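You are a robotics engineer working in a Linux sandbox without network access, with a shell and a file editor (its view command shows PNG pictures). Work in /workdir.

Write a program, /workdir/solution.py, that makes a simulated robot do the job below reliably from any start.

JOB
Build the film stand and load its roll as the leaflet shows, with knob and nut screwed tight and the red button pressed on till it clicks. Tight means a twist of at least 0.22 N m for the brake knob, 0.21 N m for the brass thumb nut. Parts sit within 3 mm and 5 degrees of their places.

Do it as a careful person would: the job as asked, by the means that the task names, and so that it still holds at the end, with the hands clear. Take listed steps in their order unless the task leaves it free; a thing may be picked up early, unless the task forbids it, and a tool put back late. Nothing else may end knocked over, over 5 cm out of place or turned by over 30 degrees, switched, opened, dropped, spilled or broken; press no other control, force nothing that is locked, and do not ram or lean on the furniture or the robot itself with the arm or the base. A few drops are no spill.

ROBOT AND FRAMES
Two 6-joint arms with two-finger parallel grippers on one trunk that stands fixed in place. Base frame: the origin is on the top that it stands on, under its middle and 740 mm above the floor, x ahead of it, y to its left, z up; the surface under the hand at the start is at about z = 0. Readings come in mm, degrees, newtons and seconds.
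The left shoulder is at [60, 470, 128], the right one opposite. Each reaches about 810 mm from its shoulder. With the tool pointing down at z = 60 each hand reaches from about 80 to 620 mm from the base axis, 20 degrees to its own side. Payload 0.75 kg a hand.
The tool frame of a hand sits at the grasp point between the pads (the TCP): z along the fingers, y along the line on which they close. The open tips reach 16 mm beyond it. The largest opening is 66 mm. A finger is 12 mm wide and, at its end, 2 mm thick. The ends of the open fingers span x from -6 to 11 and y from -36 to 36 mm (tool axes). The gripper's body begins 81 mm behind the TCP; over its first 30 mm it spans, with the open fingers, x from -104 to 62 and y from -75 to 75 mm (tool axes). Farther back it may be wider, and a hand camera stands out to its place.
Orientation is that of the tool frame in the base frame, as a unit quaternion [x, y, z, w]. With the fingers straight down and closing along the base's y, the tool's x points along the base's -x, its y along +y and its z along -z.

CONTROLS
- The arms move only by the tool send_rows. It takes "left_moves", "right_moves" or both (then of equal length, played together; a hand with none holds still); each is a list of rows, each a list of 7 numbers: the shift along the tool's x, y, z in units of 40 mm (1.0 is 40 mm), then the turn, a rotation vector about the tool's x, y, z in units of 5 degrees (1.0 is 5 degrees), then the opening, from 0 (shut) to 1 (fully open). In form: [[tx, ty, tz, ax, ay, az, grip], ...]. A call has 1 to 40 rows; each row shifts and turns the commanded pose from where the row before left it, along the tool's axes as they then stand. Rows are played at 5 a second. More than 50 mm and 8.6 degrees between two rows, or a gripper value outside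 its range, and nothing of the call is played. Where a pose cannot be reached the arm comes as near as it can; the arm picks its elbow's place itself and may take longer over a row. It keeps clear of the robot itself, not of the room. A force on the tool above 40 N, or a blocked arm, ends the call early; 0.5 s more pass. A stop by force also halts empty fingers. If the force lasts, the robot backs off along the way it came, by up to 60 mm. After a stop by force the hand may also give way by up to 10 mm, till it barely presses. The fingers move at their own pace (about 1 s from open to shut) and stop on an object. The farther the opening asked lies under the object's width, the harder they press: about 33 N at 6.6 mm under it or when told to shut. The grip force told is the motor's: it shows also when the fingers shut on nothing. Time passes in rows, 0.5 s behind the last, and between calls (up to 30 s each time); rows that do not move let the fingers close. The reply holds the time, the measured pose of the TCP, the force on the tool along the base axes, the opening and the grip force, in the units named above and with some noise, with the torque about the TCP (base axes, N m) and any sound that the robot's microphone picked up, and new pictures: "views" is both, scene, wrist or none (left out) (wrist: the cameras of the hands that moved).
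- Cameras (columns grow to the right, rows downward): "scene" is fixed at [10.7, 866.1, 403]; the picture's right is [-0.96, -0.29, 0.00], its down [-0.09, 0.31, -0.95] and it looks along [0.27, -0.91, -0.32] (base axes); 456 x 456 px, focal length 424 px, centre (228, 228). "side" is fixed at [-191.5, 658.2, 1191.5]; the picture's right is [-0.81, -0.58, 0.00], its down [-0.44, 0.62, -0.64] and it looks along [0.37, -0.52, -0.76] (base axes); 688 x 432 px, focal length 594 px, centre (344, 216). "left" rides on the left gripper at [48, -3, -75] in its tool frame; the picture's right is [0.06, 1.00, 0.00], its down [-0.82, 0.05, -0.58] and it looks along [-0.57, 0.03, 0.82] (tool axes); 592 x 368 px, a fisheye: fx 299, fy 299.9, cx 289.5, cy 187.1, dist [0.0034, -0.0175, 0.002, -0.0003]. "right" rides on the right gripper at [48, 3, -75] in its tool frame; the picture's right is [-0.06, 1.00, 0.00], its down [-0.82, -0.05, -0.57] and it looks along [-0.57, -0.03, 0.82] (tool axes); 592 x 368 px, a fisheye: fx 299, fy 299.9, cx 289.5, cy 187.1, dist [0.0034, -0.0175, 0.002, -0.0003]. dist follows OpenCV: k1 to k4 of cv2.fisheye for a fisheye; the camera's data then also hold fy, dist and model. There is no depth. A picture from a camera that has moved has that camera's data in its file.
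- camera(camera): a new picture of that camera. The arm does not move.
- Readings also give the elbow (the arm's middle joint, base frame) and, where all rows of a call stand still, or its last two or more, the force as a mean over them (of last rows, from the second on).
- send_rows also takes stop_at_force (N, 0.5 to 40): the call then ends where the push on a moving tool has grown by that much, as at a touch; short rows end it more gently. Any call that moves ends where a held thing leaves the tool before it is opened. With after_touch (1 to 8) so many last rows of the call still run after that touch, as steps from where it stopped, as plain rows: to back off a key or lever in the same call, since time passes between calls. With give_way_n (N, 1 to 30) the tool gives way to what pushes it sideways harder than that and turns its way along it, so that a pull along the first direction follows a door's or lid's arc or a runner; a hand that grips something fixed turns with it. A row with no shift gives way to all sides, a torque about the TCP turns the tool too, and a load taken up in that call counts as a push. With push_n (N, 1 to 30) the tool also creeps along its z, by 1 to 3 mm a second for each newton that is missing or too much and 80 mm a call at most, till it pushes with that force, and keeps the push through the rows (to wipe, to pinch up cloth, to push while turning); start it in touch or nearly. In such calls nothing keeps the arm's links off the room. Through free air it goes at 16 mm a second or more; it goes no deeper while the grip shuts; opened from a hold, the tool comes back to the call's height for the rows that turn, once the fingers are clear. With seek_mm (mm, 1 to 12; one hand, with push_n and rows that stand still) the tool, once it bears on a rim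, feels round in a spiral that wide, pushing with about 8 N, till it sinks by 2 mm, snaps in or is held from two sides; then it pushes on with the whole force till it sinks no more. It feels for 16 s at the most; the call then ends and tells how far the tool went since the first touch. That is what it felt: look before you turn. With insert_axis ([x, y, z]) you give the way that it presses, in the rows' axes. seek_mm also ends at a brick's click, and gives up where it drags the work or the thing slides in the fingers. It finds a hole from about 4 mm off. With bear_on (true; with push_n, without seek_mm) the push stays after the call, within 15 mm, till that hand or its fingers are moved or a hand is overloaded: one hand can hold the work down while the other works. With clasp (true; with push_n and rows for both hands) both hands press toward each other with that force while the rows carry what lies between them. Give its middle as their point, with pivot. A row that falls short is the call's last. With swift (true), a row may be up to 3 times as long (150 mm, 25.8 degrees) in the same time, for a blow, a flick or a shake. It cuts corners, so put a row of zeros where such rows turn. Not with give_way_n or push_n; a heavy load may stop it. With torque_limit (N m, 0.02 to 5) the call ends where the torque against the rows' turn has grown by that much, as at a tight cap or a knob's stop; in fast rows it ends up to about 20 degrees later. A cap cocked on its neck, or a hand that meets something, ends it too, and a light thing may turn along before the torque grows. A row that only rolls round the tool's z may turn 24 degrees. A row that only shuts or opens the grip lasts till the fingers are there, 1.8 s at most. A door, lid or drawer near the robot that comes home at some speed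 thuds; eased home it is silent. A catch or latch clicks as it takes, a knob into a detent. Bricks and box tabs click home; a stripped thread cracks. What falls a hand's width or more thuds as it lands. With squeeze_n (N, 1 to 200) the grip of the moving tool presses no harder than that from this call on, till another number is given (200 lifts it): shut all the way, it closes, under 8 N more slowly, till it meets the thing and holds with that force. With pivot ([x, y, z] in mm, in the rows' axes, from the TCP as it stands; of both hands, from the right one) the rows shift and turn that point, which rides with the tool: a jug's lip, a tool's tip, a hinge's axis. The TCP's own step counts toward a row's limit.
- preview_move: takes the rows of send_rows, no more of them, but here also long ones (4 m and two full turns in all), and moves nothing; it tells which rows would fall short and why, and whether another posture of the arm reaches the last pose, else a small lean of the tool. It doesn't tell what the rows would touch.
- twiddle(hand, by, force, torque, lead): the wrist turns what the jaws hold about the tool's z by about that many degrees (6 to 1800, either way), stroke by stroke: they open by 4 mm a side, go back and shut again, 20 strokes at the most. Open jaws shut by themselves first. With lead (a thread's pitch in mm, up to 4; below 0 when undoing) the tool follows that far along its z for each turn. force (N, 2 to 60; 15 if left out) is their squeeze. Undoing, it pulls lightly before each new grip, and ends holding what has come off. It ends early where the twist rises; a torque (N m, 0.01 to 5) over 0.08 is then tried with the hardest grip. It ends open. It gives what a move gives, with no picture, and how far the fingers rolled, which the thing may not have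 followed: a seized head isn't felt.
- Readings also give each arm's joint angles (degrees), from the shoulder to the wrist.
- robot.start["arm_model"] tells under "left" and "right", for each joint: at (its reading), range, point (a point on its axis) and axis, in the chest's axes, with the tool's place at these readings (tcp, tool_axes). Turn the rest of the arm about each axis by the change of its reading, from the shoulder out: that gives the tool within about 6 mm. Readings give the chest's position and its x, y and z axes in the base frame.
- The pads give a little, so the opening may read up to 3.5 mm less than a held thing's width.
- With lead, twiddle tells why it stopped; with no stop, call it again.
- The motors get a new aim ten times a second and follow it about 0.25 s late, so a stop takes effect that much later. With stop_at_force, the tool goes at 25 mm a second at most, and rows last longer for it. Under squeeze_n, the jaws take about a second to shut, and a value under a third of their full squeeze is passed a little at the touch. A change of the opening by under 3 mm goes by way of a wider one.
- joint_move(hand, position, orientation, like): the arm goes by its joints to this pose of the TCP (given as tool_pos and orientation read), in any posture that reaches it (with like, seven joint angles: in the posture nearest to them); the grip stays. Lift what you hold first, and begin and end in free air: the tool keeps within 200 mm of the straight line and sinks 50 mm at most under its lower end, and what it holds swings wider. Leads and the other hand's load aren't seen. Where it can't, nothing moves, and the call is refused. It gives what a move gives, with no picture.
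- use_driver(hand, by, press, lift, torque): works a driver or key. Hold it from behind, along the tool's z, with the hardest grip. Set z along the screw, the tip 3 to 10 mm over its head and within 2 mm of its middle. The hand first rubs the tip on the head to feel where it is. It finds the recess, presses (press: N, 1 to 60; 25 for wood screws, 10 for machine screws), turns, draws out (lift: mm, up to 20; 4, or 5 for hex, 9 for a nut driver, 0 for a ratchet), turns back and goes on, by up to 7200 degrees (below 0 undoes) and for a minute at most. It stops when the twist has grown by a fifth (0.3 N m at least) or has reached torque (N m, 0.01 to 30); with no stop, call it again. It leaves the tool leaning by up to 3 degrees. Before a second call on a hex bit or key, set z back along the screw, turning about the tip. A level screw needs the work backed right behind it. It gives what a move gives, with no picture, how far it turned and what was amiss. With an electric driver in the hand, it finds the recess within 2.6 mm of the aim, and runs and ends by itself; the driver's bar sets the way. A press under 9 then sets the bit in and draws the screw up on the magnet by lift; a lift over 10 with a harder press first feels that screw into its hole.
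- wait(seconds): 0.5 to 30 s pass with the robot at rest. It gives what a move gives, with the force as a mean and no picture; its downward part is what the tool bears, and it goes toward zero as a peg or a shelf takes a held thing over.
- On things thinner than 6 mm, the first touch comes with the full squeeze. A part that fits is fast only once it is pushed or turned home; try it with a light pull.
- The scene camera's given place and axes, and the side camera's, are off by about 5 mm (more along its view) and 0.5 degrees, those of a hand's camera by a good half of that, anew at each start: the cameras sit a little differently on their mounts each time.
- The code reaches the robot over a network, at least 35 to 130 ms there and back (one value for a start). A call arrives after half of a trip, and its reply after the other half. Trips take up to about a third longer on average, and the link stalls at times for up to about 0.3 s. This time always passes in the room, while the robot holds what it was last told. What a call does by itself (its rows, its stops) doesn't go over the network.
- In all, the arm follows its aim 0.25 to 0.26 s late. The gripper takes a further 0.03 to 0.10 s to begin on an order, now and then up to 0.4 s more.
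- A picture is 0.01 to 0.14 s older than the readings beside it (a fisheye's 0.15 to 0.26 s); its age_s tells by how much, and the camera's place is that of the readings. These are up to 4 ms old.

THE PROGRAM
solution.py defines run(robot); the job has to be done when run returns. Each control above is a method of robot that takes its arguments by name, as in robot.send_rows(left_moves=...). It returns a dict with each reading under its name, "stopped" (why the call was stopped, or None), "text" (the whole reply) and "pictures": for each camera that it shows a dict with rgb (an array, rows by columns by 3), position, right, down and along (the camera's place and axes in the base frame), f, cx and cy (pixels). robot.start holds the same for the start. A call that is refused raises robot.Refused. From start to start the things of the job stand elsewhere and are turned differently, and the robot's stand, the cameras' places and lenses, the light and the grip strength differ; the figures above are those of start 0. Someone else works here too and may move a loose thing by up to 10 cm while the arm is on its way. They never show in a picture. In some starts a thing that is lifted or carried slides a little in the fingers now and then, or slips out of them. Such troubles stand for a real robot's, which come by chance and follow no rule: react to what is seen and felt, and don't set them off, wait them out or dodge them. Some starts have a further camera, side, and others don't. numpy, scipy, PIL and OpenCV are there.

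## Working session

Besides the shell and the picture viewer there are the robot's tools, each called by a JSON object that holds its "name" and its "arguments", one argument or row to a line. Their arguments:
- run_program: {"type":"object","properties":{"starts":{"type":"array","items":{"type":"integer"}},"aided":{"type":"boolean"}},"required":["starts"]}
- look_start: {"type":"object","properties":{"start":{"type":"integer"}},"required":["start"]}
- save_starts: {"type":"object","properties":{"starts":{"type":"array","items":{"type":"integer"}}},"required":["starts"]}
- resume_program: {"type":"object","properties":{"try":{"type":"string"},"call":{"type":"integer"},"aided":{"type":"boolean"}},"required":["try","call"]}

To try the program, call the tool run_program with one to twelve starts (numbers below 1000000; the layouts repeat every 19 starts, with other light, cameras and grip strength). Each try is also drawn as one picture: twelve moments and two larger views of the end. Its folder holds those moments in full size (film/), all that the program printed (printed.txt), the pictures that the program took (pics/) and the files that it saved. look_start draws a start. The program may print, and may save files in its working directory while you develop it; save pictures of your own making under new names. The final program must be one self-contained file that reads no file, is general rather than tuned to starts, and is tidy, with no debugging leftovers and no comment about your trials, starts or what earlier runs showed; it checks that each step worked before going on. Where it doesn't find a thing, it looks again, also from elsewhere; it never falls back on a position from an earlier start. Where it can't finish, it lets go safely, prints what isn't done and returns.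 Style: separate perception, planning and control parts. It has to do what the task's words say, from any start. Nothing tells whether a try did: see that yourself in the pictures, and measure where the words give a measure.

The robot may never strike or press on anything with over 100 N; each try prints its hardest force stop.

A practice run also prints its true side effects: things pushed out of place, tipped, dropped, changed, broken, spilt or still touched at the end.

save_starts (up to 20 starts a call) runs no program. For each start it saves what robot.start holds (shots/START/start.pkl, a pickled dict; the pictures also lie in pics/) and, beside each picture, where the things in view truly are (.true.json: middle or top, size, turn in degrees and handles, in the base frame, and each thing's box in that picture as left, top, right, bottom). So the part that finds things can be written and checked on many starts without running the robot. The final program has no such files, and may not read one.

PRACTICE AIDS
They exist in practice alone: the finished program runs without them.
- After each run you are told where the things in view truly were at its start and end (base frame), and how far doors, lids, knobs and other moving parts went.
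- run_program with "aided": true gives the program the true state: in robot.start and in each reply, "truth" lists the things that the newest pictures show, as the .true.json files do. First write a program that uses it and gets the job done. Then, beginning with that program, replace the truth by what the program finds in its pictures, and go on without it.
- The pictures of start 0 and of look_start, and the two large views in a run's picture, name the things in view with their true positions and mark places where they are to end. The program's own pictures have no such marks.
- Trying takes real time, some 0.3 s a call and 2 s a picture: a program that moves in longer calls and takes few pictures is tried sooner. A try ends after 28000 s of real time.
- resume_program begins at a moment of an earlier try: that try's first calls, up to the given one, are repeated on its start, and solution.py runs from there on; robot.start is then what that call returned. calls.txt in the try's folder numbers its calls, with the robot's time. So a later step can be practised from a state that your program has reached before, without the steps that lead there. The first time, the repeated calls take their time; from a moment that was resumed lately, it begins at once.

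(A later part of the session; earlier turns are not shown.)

```bash
cd /workdir && cat src/a_geometry.py src/b_models.py
```

```text
"""Build the film stand and load its roll, in the order of the leaflet.

The file has five parts: geometry, models of the things, perception, planning and control,
followed by the job itself. Lengths are in mm and angles in degrees. A pose is a 4 x 4 matrix.
"""
import copy
import functools
import itertools
import re
from dataclasses import dataclass, replace

import cv2
import numpy as np
from scipy.spatial.transform import Rotation

HANDS = ("left", "right")
UP = np.array([0.0, 0.0, 1.0])


class Trouble(Exception):
    """A step did not work out."""


# ======================================================================================
# Geometry
# ======================================================================================

def unit(v):
    v = np.asarray(v, float)
    return v / np.maximum(np.linalg.norm(v, axis=-1, keepdims=True), 1e-9)


def cross(a, b):
    """The cross product along the last axis; quicker than numpy's for small arrays."""
    a, b = np.asarray(a), np.asarray(b)
    return a[..., [1, 2, 0]] * b[..., [2, 0, 1]] - a[..., [2, 0, 1]] * b[..., [1, 2, 0]]


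def turn(vector):
    """Rotation matrix of a rotation vector."""
    return cv2.Rodrigues(np.radians(np.asarray(vector, float)))[0]


def turn_vector(matrix):
    return Rotation.from_matrix(matrix).as_rotvec(degrees=True)


def about_y(angle):
    c, s = np.cos(np.radians(angle)), np.sin(np.radians(angle))
    return np.array([[c, 0, s], [0, 1, 0], [-s, 0, c]])


def about_z(angle):
    c, s = np.cos(np.radians(angle)), np.sin(np.radians(angle))
    return np.array([[c, -s, 0], [s, c, 0], [0, 0, 1]])


def angle_between(a, b):
    return float(np.degrees(np.arccos(np.clip(unit(a) @ unit(b), -1, 1))))


def swing(a, b):
    """The least rotation that takes direction a to direction b."""
    axis = cross(a, b)
    if np.linalg.norm(axis) < 1e-9:
        axis = cross(a, [0.6, 0.8, 0.1])
    return turn(unit(axis) * angle_between(a, b))


def pose(position=(0, 0, 0), rotation=None):
    result = np.eye(4)
    result[:3, 3] = position
    if rotation is not None:
        result[:3, :3] = rotation
    return result


def invert(p):
    return pose(-p[:3, :3].T @ p[:3, 3], p[:3, :3].T)


def apply(p, points):
    return np.asarray(points, float) @ p[:3, :3].T + p[:3, 3]


def shifted(p, vector):
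    """The pose moved along the base axes."""
    return pose(vector) @ p


def raised(p, height):
    return shifted(p, UP * height)


def step(six):
    """Pose of a shift and a rotation vector."""
    return pose(six[:3], turn(six[3:]))


def difference(a, b):
    """Shift and rotation vector that lead from pose a to pose b, in the axes of a."""
    d = invert(a) @ b
    return np.r_[d[:3, 3], turn_vector(d[:3, :3])]


def between(a, b, share):
    return a @ step(difference(a, b) * share)


def distance(a, b):
    return float(np.linalg.norm(a[:3, 3] - b[:3, 3]))


def turned_about(p, point, rotation):
    """The pose turned about a point, both given in the base frame."""
    return pose(point, rotation) @ pose(-np.asarray(point, float)) @ p


# ======================================================================================
# Models: solids, the parts, the stand, the arm and its gripper
# ======================================================================================

@dataclass
class Outline:
    """Points on the edges of a solid. On its silhouette, tangent x sight line points inward."""
    points: np.ndarray
    tangents: np.ndarray
    silhouette: np.ndarray

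    def __len__(self):
        return len(self.points)

    def __getitem__(self, keep):
        return Outline(self.points[keep], self.tangents[keep], self.silhouette[keep])

    def moved(self, p):
        return Outline(apply(p, self.points), self.tangents @ p[:3, :3].T, self.silhouette)

    @staticmethod
    def join(outlines):
        return Outline(*(np.concatenate([getattr(o, name) for o in outlines])
                         for name in ("points", "tangents", "silhouette")))


def visible_edges(points, tangents, first, second, convex, eye):
    """Those edge points that show from the eye, given the normals of the two faces at each."""
    sight = eye - points
    facing_first, facing_second = (first * sight).sum(1) > 0, (second * sight).sum(1) > 0
    silhouette = facing_first != facing_second
    keep = (facing_first & facing_second) | (silhouette & convex)
    side = np.where((cross(sight, tangents) * (first + second)).sum(1) > 0, -1, 1)
    return Outline(points, tangents * side[:, None], silhouette)[keep]


def spread(start, end, spacing):
    """Evenly spaced points on a line, and its direction at each."""
    start, end = np.asarray(start, float), np.asarray(end, float)
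    count = max(1, round(np.linalg.norm(end - start) / spacing))
    shares = (np.arange(count) + 0.5) / count
    return start + shares[:, None] * (end - start), np.tile(unit(end - start), (count, 1))


class Lathe:
    """A turned solid, given by its (radius, height) profile from the bottom up the outside.

    Radii beyond `lobed_from` are those of a six-lobed star with grooves `groove` deep.
    """

    def __init__(self, profile, at=(0, 0), groove=0.0, lobed_from=np.inf, spacing=2.5):
        self.at = np.array([*at, 0.0])
        self.spacing, self.groove, self.lobed_from = spacing, groove, lobed_from
        corners = np.array(profile, float)
        runs = unit(np.roll(corners, -1, 0) - corners)
        self.walls = [(a, b) for a, b in zip(corners, np.roll(corners, -1, 0))
                      if b[1] > a[1] and min(a[0], b[0]) > 0]
        self.slabs = np.array([(a[1], b[1], min(a[0], b[0]), max(a[0], b[0])) for a, b in self.walls])
        rings = [self._ring(corner, before, after)
                 for corner, before, after in zip(corners, np.roll(runs, 1, 0), runs)
                 if corner[0] > 0 and before @ after < 0.97]
        self.rings = [np.concatenate(column) for column in zip(*rings)]
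        self.mantles = [self._mantle(a, b) for a, b in self.walls if b[1] - a[1] > 2.5]

    def _rim(self, radius, angles):
        """Points and outward normals of the cross-section with that (greatest) radius."""
        depth = self.groove if radius > self.lobed_from else 0.0
        reach, slope = radius - depth * (1 - np.cos(6 * angles)) / 2, -3 * depth * np.sin(6 * angles)
        outward = np.c_[np.cos(angles), np.sin(angles), 0 * angles]
        around = cross(UP, outward)
        return outward * reach[:, None], unit(outward * reach[:, None] - around * slope[:, None])

    def _ring(self, corner, before, after):
        count = max(12, round(2 * np.pi * corner[0] / self.spacing))
        points, outward = self._rim(corner[0], np.arange(count) * 2 * np.pi / count)
        first, second = (outward * run[1] - UP * run[0] for run in (before, after))
        convex = np.full(count, before[0] * after[1] - before[1] * after[0] > 0)
        return points + UP * corner[1], cross(UP, outward), first, second, convex

    def _mantle(self, low, high):
        angles = np.radians(np.arange(0, 361, 2.0))
        (bottom, outward), (top, _) = self._rim(low[0], angles), self._rim(high[0], angles)
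        count = round((high[1] - low[1]) / self.spacing)
        normals = outward * (high[1] - low[1]) - UP * (high[0] - low[0])
        return bottom + UP * low[1], top + UP * high[1], normals, (np.arange(count)[:, None] + 0.5) / count

    def outline(self, eye):
        eye = eye - self.at
        pieces = [visible_edges(*self.rings, eye)]
        for low, high, normals, shares in self.mantles:
            facing = (normals * (eye - low)).sum(1)
            for k in np.flatnonzero(facing[:-1] * facing[1:] < 0):
                rise = high[k] - low[k]
                pieces.append(Outline(low[k] + shares * rise, np.sign(facing[k]) * unit(rise) + 0 * shares,
                                      np.ones(len(shares), bool)))
        return Outline.join(pieces).moved(pose(self.at))

    def hides(self, points, eye, margin):
        """Which points lie behind the solid, grown by the margin, as seen from the eye."""
        start, sight = points - self.at, eye - points
        low, high, inner, outer = self.slabs.T
        radius = outer if margin > 0 else inner - self.groove * (inner > self.lobed_from)
        climb = np.where(abs(sight[:, 2:]) < 1e-9, 1e-9, sight[:, 2:])
        ends = (low - margin - start[:, 2:]) / climb, (high + margin - start[:, 2:]) / climb
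        enter, leave = np.maximum(np.minimum(*ends), 0), np.minimum(np.maximum(*ends), 1)
        nearest = -(start * sight)[:, :2].sum(1) / np.maximum((sight[:, :2] ** 2).sum(1), 1e-9)
        share = np.clip(nearest[:, None], enter, np.maximum(enter, leave))
        off_axis = np.hypot(start[:, :1] + share * sight[:, :1], start[:, 1:2] + share * sight[:, 1:2])
        return ((leave > enter) & (off_axis < radius + margin)).any(1)

    def gap(self, points):
        """Distance of points from the solid; its bores count as filled."""
        local = points - self.at
        low, high, _, outer = self.slabs.T
        sideways = np.hypot(local[..., :1], local[..., 1:2]) - outer
        lengthwise = np.maximum(low - local[..., 2:], local[..., 2:] - high)
        outside = np.hypot(np.maximum(sideways, 0), np.maximum(lengthwise, 0))
        return (outside + np.minimum(np.maximum(sideways, lengthwise), 0)).min(-1)

    def skin(self):
        """Points that cover the outer walls."""
        angles = np.radians(np.arange(0, 360, 15.0))
        levels = [corner for a, b in self.walls for corner in np.linspace(a, b, 2 + int((b[1] - a[1]) / 8))]
        return np.concatenate([self._rim(r, angles)[0] + UP * z for r, z in levels]) + self.at


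class Block:
    """A box between two corners, with round holes (x, y, radius) through it from the top."""

    def __init__(self, low, high, holes=(), spacing=2.5):
        self.middle, self.half = (np.add(low, high)) / 2, np.subtract(high, low) / 2
        self.spacing, pieces, axes = spacing, [], np.eye(3)
        for k, (s, t) in itertools.product(range(3), itertools.product((-1, 1), repeat=2)):
            first, second = s * axes[k - 1], t * axes[k - 2]
            middle = self.middle + (first + second) * self.half
            points, tangents = spread(middle - axes[k] * self.half, middle + axes[k] * self.half, spacing)
            pieces.append((points, tangents, points * 0 + first, points * 0 + second))
        angles = np.radians(np.arange(0, 360, 22.5))
        outward = np.c_[np.cos(angles), np.sin(angles), 0 * angles]
        for (x, y, radius), s in itertools.product(holes, (-1, 1)):
            points = outward * radius + [x, y, self.middle[2] + s * self.half[2]]
            pieces.append((points, cross(UP, outward), outward * 0 + s * UP, outward * 0 + s * UP))
        self.edges = [np.concatenate(column) for column in zip(*pieces)]

    def outline(self, eye):
        return visible_edges(*self.edges, True, eye)

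    def hides(self, points, eye, margin):
        start, sight = points - self.middle, eye - points
        sight = np.where(abs(sight) < 1e-9, 1e-9, sight)
        ends = (-self.half - margin - start) / sight, (self.half + margin - start) / sight
        return np.minimum(np.maximum(*ends).min(1), 1) > np.maximum(np.minimum(*ends).max(1), 0)

    def gap(self, points):
        beyond = abs(points - self.middle) - self.half
        return np.linalg.norm(np.maximum(beyond, 0), axis=-1) + np.minimum(beyond.max(-1), 0)

    def skin(self):
        return self.edges[0][::2]


class Slab(Block):
    """A flat block that is known by the border of its top; where its sides look like the top, by the far border."""

    def __init__(self, low, high, spacing, sides_alike):
        super().__init__(low, high, spacing=spacing)
        self.sides_alike = sides_alike

    def outline(self, eye):
        edges = super().outline(eye)
        on_top = edges.points[:, 2] > self.middle[2] + self.half[2] - 1e-6
        edges = edges[on_top & (edges.silhouette | (not self.sides_alike))]
        return Outline(edges.points, edges.tangents, np.ones(len(edges), bool))

    def hides(self, points, eye, margin):
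        return super().hides(points, eye, margin) & (margin > 0)


@dataclass(frozen=True)
class Colour:
    """Mean and spread of log red over green, log blue over green and log brightness.

    Colours are measured against the grey of the board. An edge of another colour still counts by `stray`.
    """
    LENIENT = 0.4
    mean: tuple
    spread: tuple
    stray: float = 0.12

    def likeness(self, tints):
        off = (tints - np.float32(self.mean)) / np.float32(self.spread)
        return 1 / (1 + ((off * off).sum(-1) / 6) ** 3)


@dataclass
class Body:
    """A solid at a pose."""
    solid: object
    pose: np.ndarray
    colour: Colour = None

    def moved(self, p):
        return Body(self.solid, p @ self.pose, self.colour)

    def outline(self, eye):
        local_eye = apply(invert(self.pose), eye)
        edges = self.solid.outline(local_eye)
        edges = edges[~self.solid.hides(edges.points, local_eye, -0.3)]
        backed = self.solid.hides(edges.points, 2 * edges.points - local_eye, -0.3)
        return Outline(edges.points, edges.tangents, edges.silhouette & ~backed).moved(self.pose)

    def hides(self, points, eye, margin):
        back = invert(self.pose)
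        return self.solid.hides(apply(back, points), apply(back, eye), margin)

    def gap(self, points):
        return self.solid.gap(apply(invert(self.pose), points))

    def skin(self):
        return apply(self.pose, self.solid.skin())


def tube(bore, outer, height):
    return Lathe([(bore, 0), (outer, 0), (outer, height), (bore, height)])


def rod(at, shoulder, top):
    """A rod on the plate: 8 mm thick at its end, and 14 mm thick up to its shoulder if it has one."""
    foot = [(7, PLATE_TOP), (7, shoulder - 1), (6, shoulder), (4, shoulder)] if shoulder else [(4, PLATE_TOP)]
    return Lathe([(0, PLATE_TOP), *foot, (4, top - 1), (3, top), (0, top)], at=at)


# The stand's frame lies on the table under the middle of its plate; x points away from the robot.
# The board's frame is the same, until the stand is pushed about on the board.
BOARD_TOP, PLATE_TOP = 12.0, 26.0
GREY = Colour((0.0, 0.0, 0.0), (0.035, 0.045, 0.4))
GREEN = Colour((-0.47, -0.28, -0.45), (0.11, 0.11, 0.4))
BOARD = Slab((-170, -330, 0), (130, 330, BOARD_TOP), 8, sides_alike=False)
PLATE = Slab((-59.7, -94.7, BOARD_TOP), (59.7, 94.7, PLATE_TOP), 4, sides_alike=True)
SPINDLE = rod((0, 40), None, 151.2)
POST = rod((0, -40), 132, 151.2)
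STUD = rod((-40, -75), 52.5, 61.5)
PEG = Lathe([(0, BOARD_TOP), (6, BOARD_TOP), (6, 26), (0, 26)], at=(60, 170))
WHITE = Colour((0.05, -0.07, 0.5), (0.07, 0.08, 0.4))
LEAFLET = Slab((0, -210, -80), (300, 210, 0), 10, sides_alike=False)
LEAFLET_BEHIND_STAND = pose((145, 0, 5), about_y(-60))
# The bench has a wall behind it, a rack on its right and a shelf above it.
WALLS = [Block((350, -700, 0), (450, 700, 900), spacing=100), Block((-700, -700, 0), (450, -608, 900), spacing=100),
         Block((0, -700, 690), (450, 700, 900), spacing=100)]
# What the robot itself has standing on the bench, in the base frame.
MAST = [Body(Lathe([(0, 0), (53, 0), (53, 46), (43, 46), (43, 105), (0, 105)]), pose()),
        Body(Lathe([(0, 0), (24, 0), (24, 600), (0, 600)]), pose((-12, 0, 107), about_y(-19)))]
PEDESTALS = [Body(Lathe([(0, 0), (105, 0), (105, 20), (60, 20), (60, 140), (0, 140)]), pose((60, y, 0)))
             for y in (470, -470)]


@dataclass(eq=False)
class Part:
    """A part in its own frame: z runs up from its underside, as it is to sit on the stand."""
    name: str
    solid: object
    colour: Colour
    place: tuple            # where the frame's origin belongs, in the stand's frame
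    band: tuple             # the heights between which the pads take it
    width: float            # its width there
    reversible: bool = False
    period: float = 0.0     # it looks alike after this turn about z; 0 for any turn
    torque: float = 0.0     # the twist at which it is tight, in N m, if it is screwed on

    def skin(self):
        return self.solid.skin()

    @property
    def height(self):
        return self.skin[:, 2].max()

    @property
    def radius(self):
        return np.linalg.norm(self.skin[:, :2], axis=1).max()

    @property
    def to_middle(self):
        return pose(UP * self.height / 2)

    def at(self, where, stray=Colour.stray):
        return Body(self.solid, where, replace(self.colour, stray=stray))

    def middle(self, where):
        return apply(where, UP * self.height / 2)

    def turned_over(self, where):
        return where @ pose(UP * self.height, about_y(180))


ORANGE = Colour((0.87, -0.8, -0.25), (0.18, 0.32, 0.45))
DISC = Part("brake disc", tube(4.5, 22, 8), Colour((0.6, -0.32, -0.5), (0.07, 0.09, 0.5)),
            (0, 40, 26), (0, 8), 44, reversible=True)
COLLAR = Part("collar", tube(7.5, 12, 16), Colour((0.06, -0.08, 0.3), (0.06, 0.07, 0.5)),
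              (0, -40, 26), (0, 16), 24, reversible=True)
LOWER_PLUG = Part("lower core plug",
                  Lathe([(4.5, 0), (28, 0), (28, 8), (18.7, 8), (18.7, 19), (15.5, 23), (4.5, 23)]),
                  Colour((0.01, 0.02, -1.12), (0.07, 0.07, 0.28)), (0, 40, 34), (8, 19), 37.4)
ROLL = Part("film roll",
            Lathe([(19, 0), (22, 0), (22, 2.4), (28.8, 2.4), (28.8, 77.6), (22, 77.6), (22, 80), (19, 80)]),
            Colour((0.06, -0.04, 0.2), (0.07, 0.08, 0.4)), (0, 40, 42), (3, 77), 57.6, reversible=True)
UPPER_PLUG = Part("upper core plug",
                  Lathe([(4.4, 0), (15.5, 0), (18.7, 4), (18.7, 15), (28, 15), (28, 25), (4.4, 25)]),
                  ORANGE, (0, 40, 107), (15, 25), 56)
ROLLER = Part("guide roller", tube(7.5, 14, 88), Colour((-0.17, 0.72, -0.55), (0.2, 0.24, 0.45)),
              (0, -40, 42), (0, 88), 28, reversible=True)
BAR = Part("bridge bar", Block((-14, -58, 0), (14, 58, 10), holes=[(0, 40, 4.6), (0, -40, 4.6)]),
           Colour((0.06, -0.03, 0.2), (0.07, 0.08, 0.7)), (0, 0, 132), (0, 10), 28, reversible=True, period=180)
KNOB = Part("brake knob",
            Lathe([(4.2, 0), (9, 0), (9, 8), (22.3, 8), (22.3, 22), (0, 22)], groove=4, lobed_from=15),
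            ORANGE, (0, 40, 142), (8, 22), 37, period=60, torque=0.22)
NUT = Part("brass thumb nut", Lathe([(4.2, 0), (8, 0), (8, 5), (14.7, 5), (14.7, 16), (4.2, 16)]),
           Colour((0.33, -0.95, -0.6), (0.1, 0.2, 0.55)), (0, -40, 142), (5, 16), 29.4, torque=0.21)
BUTTON = Part("red button", Lathe([(4, 0), (11, 0), (11, 14), (8, 15.5), (4, 16.6), (0, 17)]),
              Colour((1.37, -0.08, -0.95), (0.22, 0.1, 0.55)), (-40, -75, 52.5), (0, 14), 22)
PARTS = (DISC, COLLAR, LOWER_PLUG, ROLL, UPPER_PLUG, ROLLER, BAR, KNOB, NUT, BUTTON)
SLIDING_PARTS = (DISC, COLLAR, LOWER_PLUG, UPPER_PLUG)
FASTENERS = (KNOB, NUT, BUTTON)


def rest_height(part):
    """How far above its place a part rests when it is set on its rod: a screwed one on its thread's first turn."""
    return 6.7 if part.torque else 0.0


def entry_height(part):
    """How far above its place a part has to be to pass over the end of its rod."""
    return (STUD if part is BUTTON else SPINDLE).slabs[:, 1].max() - part.place[2]


def catch_heights(part):
    """The heights above its place at which a part may catch as it goes down.

    That is at its rod's end, on the post's shoulder or on the plug's cone; a plug may also catch deep in its bore.
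    """
    if part is ROLL:
        return [LOWER_PLUG.place[2] + LOWER_PLUG.height - part.place[2]]
    if part in (COLLAR, ROLLER):
        return [BAR.place[2] - part.place[2]]
    return [entry_height(part) - depth for depth in ((0, 19) if part in (LOWER_PLUG, UPPER_PLUG) else (0,))]


@dataclass
class Load:
    """A part in the fingers: its pose in the tool's frame, and its width between the pads."""
    part: Part
    pose: np.ndarray
    width: float

    def body(self, tool):
        return self.part.at(tool @ self.pose)

    def tool_for(self, where):
        return where @ invert(self.pose)

    def sits_like(self, other):
        return distance(self.pose, other.pose) < 4 and angle_between(self.pose[:3, 2], other.pose[:3, 2]) < 5

    def opening(self, play):
        return min(FULL_OPENING, round(self.width + 2 * play))


def read_pose(reading, hand):
    return pose(reading[f"{hand}_tool_pos"], Rotation.from_quat(reading[f"{hand}_orientation"]).as_matrix())


class Arm:
    """The kinematics of one arm. Joint angles are counted as those of the right arm."""
    UPPER_ARM, FOREARM, HAND = np.array([59.55, 0, 300]), 300.0, 199.7
    LOW, HIGH = np.array([-170, -100, 20, -165, 12, -168]), np.array([170, 68, 165, 165, 122, 168])

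    def __init__(self, hand, start):
        self.hand = hand
        self.shoulder = np.add(start["chest position"], start["arm_model"][hand]["point"][1]).round()
        self.signs = np.array([-1, 1, 1, -1, 1, -1]) if hand == "left" else np.ones(6)

    def joints_of(self, reading):
        """The joint angles in a reading; from the tool's pose where it tells them, which it does more finely."""
        coarse = np.delete(reading[f"{self.hand}_joint angles"], 2) * self.signs
        fine = self.inverse(read_pose(reading, self.hand))
        return fine if fine is not None and abs(fine - coarse).max() < 1.5 else coarse

    def as_read(self, joints):
        return np.insert(joints * self.signs, 2, 0).tolist()

    def links(self, q):
        """Poses of the upper arm, the forearm, the wrist and the tool."""
        upper = pose(self.shoulder, about_z(q[0]) @ about_y(q[1]))
        fore = upper @ pose(self.UPPER_ARM, about_y(q[2]))
        wrist = fore @ pose(UP * self.FOREARM, about_z(q[3]) @ about_y(q[4]))
        return upper, fore, wrist, wrist @ pose(UP * self.HAND, about_z(q[5]))

    def forward(self, q):
        return self.links(q)[3]

    def inverse(self, tool):
        """Joint angles for a tool pose, elbow up; None if it is out of reach."""
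        wrist = tool[:3, 3] - tool[:3, 2] * self.HAND - self.shoulder
        a, b = np.linalg.norm(self.UPPER_ARM), self.FOREARM
        cosine = (wrist @ wrist - a * a - b * b) / (2 * a * b)
        if abs(cosine) > 1:
            return None
        bend, crank = np.arccos(cosine), np.arctan2(self.UPPER_ARM[0], self.UPPER_ARM[2])
        lean = np.arctan2(np.hypot(*wrist[:2]), wrist[2]) - np.arctan2(b * np.sin(bend), a + b * cosine)
        q = np.degrees([np.arctan2(wrist[1], wrist[0]), lean - crank, bend + crank])
        m = (about_z(q[0]) @ about_y(q[1] + q[2])).T @ tool[:3, :3]
        return np.r_[q, np.degrees([np.arctan2(m[1, 2], m[0, 2]), np.arccos(np.clip(m[2, 2], -1, 1)),
                                    np.arctan2(m[2, 1], -m[2, 0])])]

    def allows(self, q):
        return q is not None and bool(((q > self.LOW) & (q < self.HIGH)).all())

    def weight_torques(self, q, borne=0.0):
        """Torque about each joint, in N m, of the arm's own weight, less the newtons that are borne under the tool."""
        upper, fore, wrist, tool = self.links(q)
        masses = [(1, 0.8, apply(upper, (20, 0, 206))), (2, 0.32, apply(fore, (0, 0, 105))),
                  (3, 0.41, apply(fore, (0, 0, 251))), (4, 0.12, apply(wrist, (0, 0, 45))),
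                  (5, 0.6, apply(tool, (-12, 0, -90))), (5, -borne / 9.81, apply(tool, PAD_MIDDLE))]
        joints = [(upper, UP), (upper, upper[:3, 1]), (fore, fore[:3, 1]),
                  (wrist, fore[:3, 2]), (wrist, wrist[:3, 1]), (wrist, tool[:3, 2])]
        torques = np.zeros(6)
        for j, (link, axis) in enumerate(joints):
            x, y, _ = sum(mass * (centre - link[:3, 3]) for carrier, mass, centre in masses if carrier >= j)
            torques[j] = 9.81e-3 * (x * axis[1] - y * axis[0])
        return torques


# The gripper in its tool frame. A finger's y is counted outward from its pad.
FULL_OPENING, FINGER_TIP = 66.0, 16.5
PAD_MIDDLE = np.array([4.5, 0, 8])
FINGERS_DOWN = np.diag([-1.0, 1.0, -1.0])
FINGER_BORDER = np.array([(-26.9, 7.5, -52.7), (-1.4, 0.33, 16.9), (11.15, 0.35, 16.85),
                          (9.5, 1.73, 14.2), (20.0, 25.45, -39.1)])
FINGER_SECTIONS = np.array([(-81, -28, 32, 42), (-45, -28, 32, 42), (-26, -17, 17.5, 20), (-12, -12, 15.5, 13),
                            (0, -7, 14, 7.7), (FINGER_TIP, -1.5, 11, 2)])
HOUSING = [((-62, -75, -111), (62, 75, -81)), ((34, -22, -100), (66, 22, -68)),
           ((-104, -25, -125), (-62, 25, -81)), ((-60, -45, -200), (45, 45, -111))]


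def on_side(side, position, yaw=0.0, pitch=0.0):
    """A tool pose given for the left hand, mirrored for the right one."""
    sign = 1 if side == "left" else -1
    return pose(np.multiply(position, [1, sign, 1]), about_z(sign * yaw) @ about_y(-pitch) @ FINGERS_DOWN)


def finger_section(z):
    """Least x, greatest x and thickness of a finger at that z."""
    return [np.interp(z, FINGER_SECTIONS[:, 0], FINGER_SECTIONS[:, k]) for k in (1, 2, 3)]


def box_surface(low, high, spacing):
    """Points on the faces of a box; on its border, if it is flat."""
    ticks = [np.linspace(a, b, 1 + int(np.ceil((b - a) / spacing))) for a, b in zip(low, high)]
    points = np.stack(np.meshgrid(*ticks), -1).reshape(-1, 3)
    return points[(((points == low) | (points == high)) & np.less(low, high)).any(1)]


@functools.cache
def gripper_surface(opening):
    """Points on the gripper, and the room that each has to keep: the more, the farther from the tips."""
    layers = []
    for z in (FINGER_TIP, 12, 6, 0, -6, -12, -19, -26, -35, -45, -57, -69):
        back, front, thickness = finger_section(z)
        layers.append(box_surface((back, opening / 2, z), (front, opening / 2 + thickness, z), 6.5 - z / 12))
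    finger = np.concatenate(layers)
    points = np.concatenate([finger, finger * [1, -1, 1], *(box_surface(*box, 14 if box[0][2] > -150 else 24)
                                                            for box in HOUSING)])
    return points, 1 + 0.055 * (FINGER_TIP - points[:, 2])
```

```bash
cd /workdir && cat src/c_percept.py
```

```text
# ======================================================================================
# Perception
# ======================================================================================

class Lens:
    """The fisheye of a hand camera."""
    FIELD = 61.0

    def __init__(self, picture):
        self.focal = np.array([picture["f"], picture["fy"]], float)
        self.centre = np.array([picture["cx"], picture["cy"]], float)
        self.dist = np.array(picture["dist"], float)
        self.size = np.array(picture["rgb"].shape[1::-1])
        columns, rows = np.meshgrid(np.arange(self.size[0]), np.arange(self.size[1]))
        self.sight = self.rays(np.dstack([columns, rows]))
        self.field = self.sight[..., 2] > np.cos(np.radians(self.FIELD))

    def _stretch(self, angle):
        a, k = angle * angle, self.dist
        return 1 + a * (k[0] + a * (k[1] + a * (k[2] + a * k[3])))

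    def pixels(self, points):
        off_axis = np.maximum(np.hypot(points[..., 0], points[..., 1]), 1e-9)
        angle = np.minimum(np.arctan2(off_axis, points[..., 2]), 1.6)
        return points[..., :2] * (angle * self._stretch(angle) / off_axis)[..., None] * self.focal + self.centre

    def rays(self, pixels):
        flat = (np.asarray(pixels, float) - self.centre) / self.focal
        radius = np.maximum(np.hypot(flat[..., 0], flat[..., 1]), 1e-9)
        angle = radius
        for _ in range(6):
            angle = radius / self._stretch(angle)
        return np.concatenate([flat * (np.sin(angle) / radius)[..., None], np.cos(angle)[..., None]], -1)


def tints_of(colours):
    """Colours as log red over green, log blue over green and log brightness."""
    logs = np.log(colours + np.float32(0.08))
    return logs @ np.float32([[1, 0, 1 / 3], [-1, -1, 1 / 3], [0, 1, 1 / 3]])


class View:
    """A picture, balanced so that the board is white, and the camera's pose for it."""
    CONTRAST = np.float32([[1 / 3, 1 / 3, 1 / 3], [0.9, -0.9, 0], [0.45, 0.45, -0.9]]).T

    def __init__(self, lens, rgb, grey, camera_pose, blind):
        self.lens, self.rgb, self.pose, self.blind = lens, rgb, camera_pose, blind
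        self.colours = cv2.GaussianBlur(rgb.astype(np.float32), (0, 0), 0.7) / np.float32(grey)
        slopes = (self.colours[::4, 2::4] - self.colours[::4, :-2:4]) @ self.CONTRAST / 2
        self.grain = float(np.median(np.linalg.norm(slopes, axis=-1)))

    @property
    def eye(self):
        return self.pose[:3, 3]

    def pixels(self, points):
        return self.lens.pixels((points - self.eye) @ self.pose[:3, :3])

    def rays(self, pixels):
        return self.lens.rays(pixels) @ self.pose[:3, :3].T

    def shows(self, pixels):
        spots = pixels.round().astype(int)
        held_in = np.clip(spots, 2, self.lens.size - 3)
        return (spots == held_in).all(-1) & ~self.blind[held_in[..., 1], held_in[..., 0]]

    def without(self, bodies):
        """The view with the silhouettes of known bodies blanked out."""
        mask = np.uint8(self.blind)
        for body in bodies:
            edges = body.outline(self.eye)
            edges = edges[edges.silhouette & self.shows(self.pixels(edges.points))]
            ends = [self.pixels(edges.points + k * body.solid.spacing / 2 * edges.tangents) for k in (-1, 1)]
            cv2.polylines(mask, list(np.stack(ends, 1).round().astype(np.int32)), False, 1, 4)
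        view = copy.copy(self)
        view.blind = mask > 0
        return view

    def sample(self, pixels):
        pixels = pixels.astype(np.float32)
        return cv2.remap(self.colours, pixels[..., 0], pixels[..., 1], cv2.INTER_LINEAR,
                         borderMode=cv2.BORDER_REPLICATE)

    def edges_across(self, pixels, normals, reach, colour, silhouette):
        """Offsets and weights of the picture's edges along lines through the pixels.

        On a silhouette, an edge counts the more the better its inner side shows the colour.
        """
        offsets = np.arange(-reach - 3, reach + 4)
        lines = pixels[:, None] + normals[:, None] * offsets[:, None]
        aside = 1.3 * normals[:, None, ::-1] * [1, -1]
        before, middle, after = (self.sample(lines + k * aside) for k in (-1, 0, 1))
        profile = (before + middle + after) / 3
        slope = np.linalg.norm((profile[:, 3:-1] - profile[:, 1:-3]) @ self.CONTRAST, axis=-1) / 2
        askew = np.linalg.norm((after - before)[:, 3:-3] @ self.CONTRAST, axis=-1) / 2.6
        low, peak, high = slope[:, :-2], slope[:, 1:-1], slope[:, 2:]
        strength = np.maximum(peak - askew - self.grain, 0) / (profile[:, 3:-3].mean(-1) + 0.4)
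        weights = strength / (strength + 0.012) * ((peak >= low) & (peak > high)) * self.shows(lines[:, 3:-3])
        if colour:
            like = colour.likeness(tints_of(profile))
            fitting = like[:, 6:] * (1 - 0.6 * like[:, :-6])
            weights *= np.where(silhouette[:, None], colour.stray + (1 - colour.stray) * fitting, 0.7)
        return offsets[3:-3] + np.clip(0.5 * (low - high) / np.minimum(low - 2 * peak + high, -1e-9), -1, 1), weights


@dataclass
class Fit:
    """Where the edges put a frame, how sure that is, and how well the edges agree."""
    pose: np.ndarray
    covariance: np.ndarray
    support: float
    count: int


def edge_matches(body, view, frame, reach, screens, inner_edges):
    """For the body's visible outline: how it moves across itself with the frame, and the edges near it."""
    edges = body.outline(view.eye)
    if not inner_edges:
        edges = edges[edges.silhouette]
    edges = edges[view.shows(view.pixels(edges.points))]
    for screen in screens:
        edges = edges[~screen.hides(edges.points, view.eye, 1.0)]
    if not len(edges):
        return None
    pixels = view.pixels(edges.points)
    slopes = np.stack([view.pixels(edges.points + 0.1 * axis) - pixels for axis in frame[:3, :3].T], -1) * 10
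    along = unit(np.einsum("nij,nj->ni", slopes, edges.tangents @ frame[:3, :3]))
    normals = along[:, ::-1] * [1, -1]
    shift = np.einsum("ni,nij->nj", normals, slopes)
    motion = np.c_[shift, np.radians(cross(apply(invert(frame), edges.points), shift))]
    return (motion, edges.silhouette, *view.edges_across(pixels, normals, reach, body.colour, edges.silhouette))


def fit_edges(bodies, views, frame, covariance, first_blur, screens=()):
    """Move the bodies, as one with the frame, onto the edges in the views.

    The covariance is that of the frame's pose before, in its own axes. Edges are first matched
    loosely (first_blur, in pixels), then ever more closely. Screens stay put and hide what is behind.
    """
    blurs, last_blur = [first_blur], 0.8 if len(views) == 1 else 1.3
    while blurs[-1] > last_blur:
        blurs.append(max(0.45 * blurs[-1], last_blur))
    prior, current = np.linalg.inv(covariance), frame
    for blur in blurs:
        moved = [body.moved(current @ invert(frame)) for body in bodies]
        reach, inner_edges = int(2 * blur + 2), blur < 3
        matches = [edge_matches(body, view, current, reach, [*screens, *moved[:k], *moved[k + 1:]], inner_edges)
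                   for view in views for k, body in enumerate(moved)]
        if not any(matches):
            return Fit(frame, covariance, 0.0, 0)
        motion, silhouette, offsets, weights = (np.concatenate(column) for column in zip(*filter(None, matches)))
        so_far, change = difference(frame, current), np.zeros(6)
        for _ in range(8):
            near = weights * np.exp(-0.5 * ((offsets - (motion @ change)[:, None]) / blur) ** 2)
            total = near.sum(1)
            weighted = motion.T / (total + 0.15) / (1.7 * blur) ** 2
            information = prior + (weighted * total) @ motion
            change = np.linalg.solve(information, weighted @ (near * offsets).sum(1) - prior @ so_far)
        current = current @ step(change)
    support = np.average(np.minimum(near.max(1) / 0.5, 1), weights=np.where(silhouette, 1, 0.35))
    return Fit(current, np.linalg.inv(information), float(support), len(motion))


def spreads(*values):
    """Covariance of independent errors."""
    return np.diag(np.square(np.concatenate([np.atleast_1d(v) for v in values]).astype(float)))


class Strip:
    """Some straight edges, all of them silhouettes."""

    def __init__(self, lines):
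        points, tangents = (np.concatenate(column) for column in zip(*(spread(a, b, 2.0) for a, b in lines)))
        self.edges = Outline(points, tangents, np.ones(len(points), bool))

    def outline(self, _eye):
        return self.edges

    def hides(self, points, _eye, _margin):
        return np.zeros(len(points), bool)


class HandCamera:
    """A hand camera: its lens, its pose on the tool, the board's grey in its pictures and what the fingers hide."""
    FINGER_COLOUR = Colour((0.03, -0.03, -1.05), (0.1, 0.1, 0.25))

    def __init__(self, hand, start):
        picture = start["pictures"][hand]
        self.lens = Lens(picture)
        axes = Rotation.from_matrix(np.transpose([picture["right"], picture["down"], picture["along"]]))
        self.mount = invert(read_pose(start, hand)) @ pose(picture["position"], axes.as_matrix())
        self.grey = np.array([0.86, 1.0, 1.1]) * np.median(picture["rgb"][..., 1])

    def find_mount(self, rgb, opening):
        """Correct the camera's pose on the tool by where the fingers show; tells whether they were made out."""
        lines = []
        for side in (-1, 1):
            back, heel, tip, outer, knuckle = FINGER_BORDER * [1, side, 1] + [0, side * opening / 2, 0]
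            for a, b, first, last in ((back, heel, 0.15, 0.97), (heel, tip, 0.1, 0.9), (outer, knuckle, 0.03, 0.6)):
                lines.append((a + (b - a) * first, a + (b - a) * last)[::-side])
        fingers = Body(Strip(lines), np.eye(4), self.FINGER_COLOUR)
        view = View(self.lens, rgb, self.grey, self.mount, ~self.lens.field)
        fits = []
        for shift in itertools.product((-3.5, 0, 3.5), (-2.5, 2.5), (-4, 4)):
            start = pose(shift)
            fits.append(fit_edges([fingers.moved(start)], [view], start, spreads([3] * 3, [0.25] * 3), 8))
        best = max(fits, key=lambda fit: fit.support)
        if best.support > 0.6:
            self.mount = invert(best.pose) @ self.mount
        return best.support > 0.6

    def blind_spots(self, opening):
        mask = np.uint8(~self.lens.field)
        width, height = self.lens.size
        border = np.array([(-34, 9, -72), *FINGER_BORDER[1:4], (18.5, 22.5, -32), (24, 45, -36)])
        for side in (-1, 1):
            corners = border * [1, side, 1] + [0, side * opening / 2, 0]
            points = np.concatenate([np.linspace(a, b, 6) for a, b in zip(corners, corners[1:])])
            line = self.lens.pixels(apply(invert(self.mount), points))
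            far = width / 2 + side * width
            polygon = np.vstack([line, (far, line[-1, 1]), (far, 2 * height), (line[0, 0], 2 * height)])
            cv2.fillPoly(mask, [polygon.round().astype(np.int32)], 1)
        return cv2.dilate(mask, np.ones((7, 7), np.uint8)) > 0

    def _free_round(self):
        """For each pixel, how far the nearest blind spot or border is while the fingers are open."""
        return cv2.distanceTransform(np.pad(np.uint8(~self.blind_spots(FULL_OPENING)), 1), cv2.DIST_L2, 3)

    def would_show(self, tool, points, screens=()):
        """How well a part at each of the points would show with the tool at that pose, from 0 to 1."""
        camera = tool @ self.mount
        local = apply(invert(camera), points)
        columns, rows = np.clip(self.lens.pixels(local).round().astype(int) + 1, 0, self.lens.size + 1).T
        reach = np.linalg.norm(local, axis=1)
        shown = self._free_round[rows, columns] * reach / self.lens.focal[0] > 22
        for screen in screens:
            shown &= ~screen.hides(points, camera[:3, 3], 2.0)
        return shown * np.clip((520 - reach) / 250, 0, 1)

    def view(self, rgb, tool, opening):
        return View(self.lens, rgb, self.grey, tool @ self.mount, self.blind_spots(opening))


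class Calibration:
    """Where a hand truly is for given readings of its motors: a Kalman filter fed by pictures.

    Its state: shift of the arm (3), joint offsets (6), bending under weight (2), tilt of the
    camera (3) and an error of the tool's pose that holds only near the present posture (6).
    """
    LOCAL = spreads([0.9] * 3, [0.15] * 3)

    def __init__(self, arm, shift=8.0, yaw=1.5):
        self.arm, self.state, self.posture = arm, np.zeros(20), None
        self.state[9:11] = 0.05, 0.1
        self.covariance = spreads([shift, shift, 2], [yaw, 1.5, 1.5, 2.5, 2.5, 2.5], [0.12, 0.25], [0.35] * 3, [0] * 6)

    def _bending(self, joints, x):
        return x[3:9] + np.r_[0, x[9:11], 0, 0, 0] * self.arm.weight_torques(joints)

    @staticmethod
    def _at_tool(x):
        return step(x[14:] + np.r_[0, 0, 0, x[11:14]])

    def true_pose(self, joints, x=None):
        x = self.state if x is None else x
        return shifted(self.arm.forward(joints + self._bending(joints, x)), x[:3]) @ self._at_tool(x)

    def joints_for(self, tool):
        """The readings at which the tool truly has that pose; None if it is out of reach."""
        bent = self.arm.inverse(shifted(tool @ invert(self._at_tool(self.state)), -self.state[:3]))
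        return None if bent is None else bent - self._bending(bent, self.state)

    def shift_tool(self, joints, shift):
        """Take the likeliest errors that move what the camera sees on the table by the shift."""
        tool = self.true_pose(joints)
        eye = apply(tool, (48, 0, -75))
        sight = tool[:3, :3] @ (-0.57, 0, 0.82)
        spot = apply(invert(tool), eye - sight * eye[2] / sight[2])
        slopes = np.transpose([(apply(self.true_pose(joints, self.state + 0.01 * e), spot) - apply(tool, spot)) * 100
                               for e in np.eye(20)])
        gain = self.covariance @ slopes.T @ np.linalg.inv(slopes @ self.covariance @ slopes.T)
        self.state = self.state + gain @ shift

    def predict(self, joints):
        """The true pose at new readings, and its covariance in the tool's axes."""
        moved = np.inf if self.posture is None else np.linalg.norm((joints - self.posture) * [1, 1, 1, 0.5, 0.5, 0.3])
        self.posture, kept = joints, np.exp(-moved / 25)
        fading = np.r_[np.ones(14), np.full(6, kept)]
        self.state, self.covariance = self.state * fading, self.covariance * np.outer(fading, fading)
        self.covariance[14:, 14:] += (1 - kept ** 2) * self.LOCAL
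        tool = self.true_pose(joints)
        self.slopes = np.transpose([difference(tool, self.true_pose(joints, self.state + 0.01 * e)) * 100
                                    for e in np.eye(20)])
        self.expected = tool, self.slopes @ self.covariance @ self.slopes.T + spreads([0.25] * 3, [0.06] * 3)
        return self.expected

    def correct(self, tool, covariance):
        """Take in the pose that a picture gave, starting from the last prediction."""
        expected, before = self.expected
        gain = self.covariance @ self.slopes.T @ np.linalg.inv(before)
        self.state = self.state + gain @ difference(expected, tool)
        self.covariance = self.covariance - gain @ (before - covariance) @ gain.T
```

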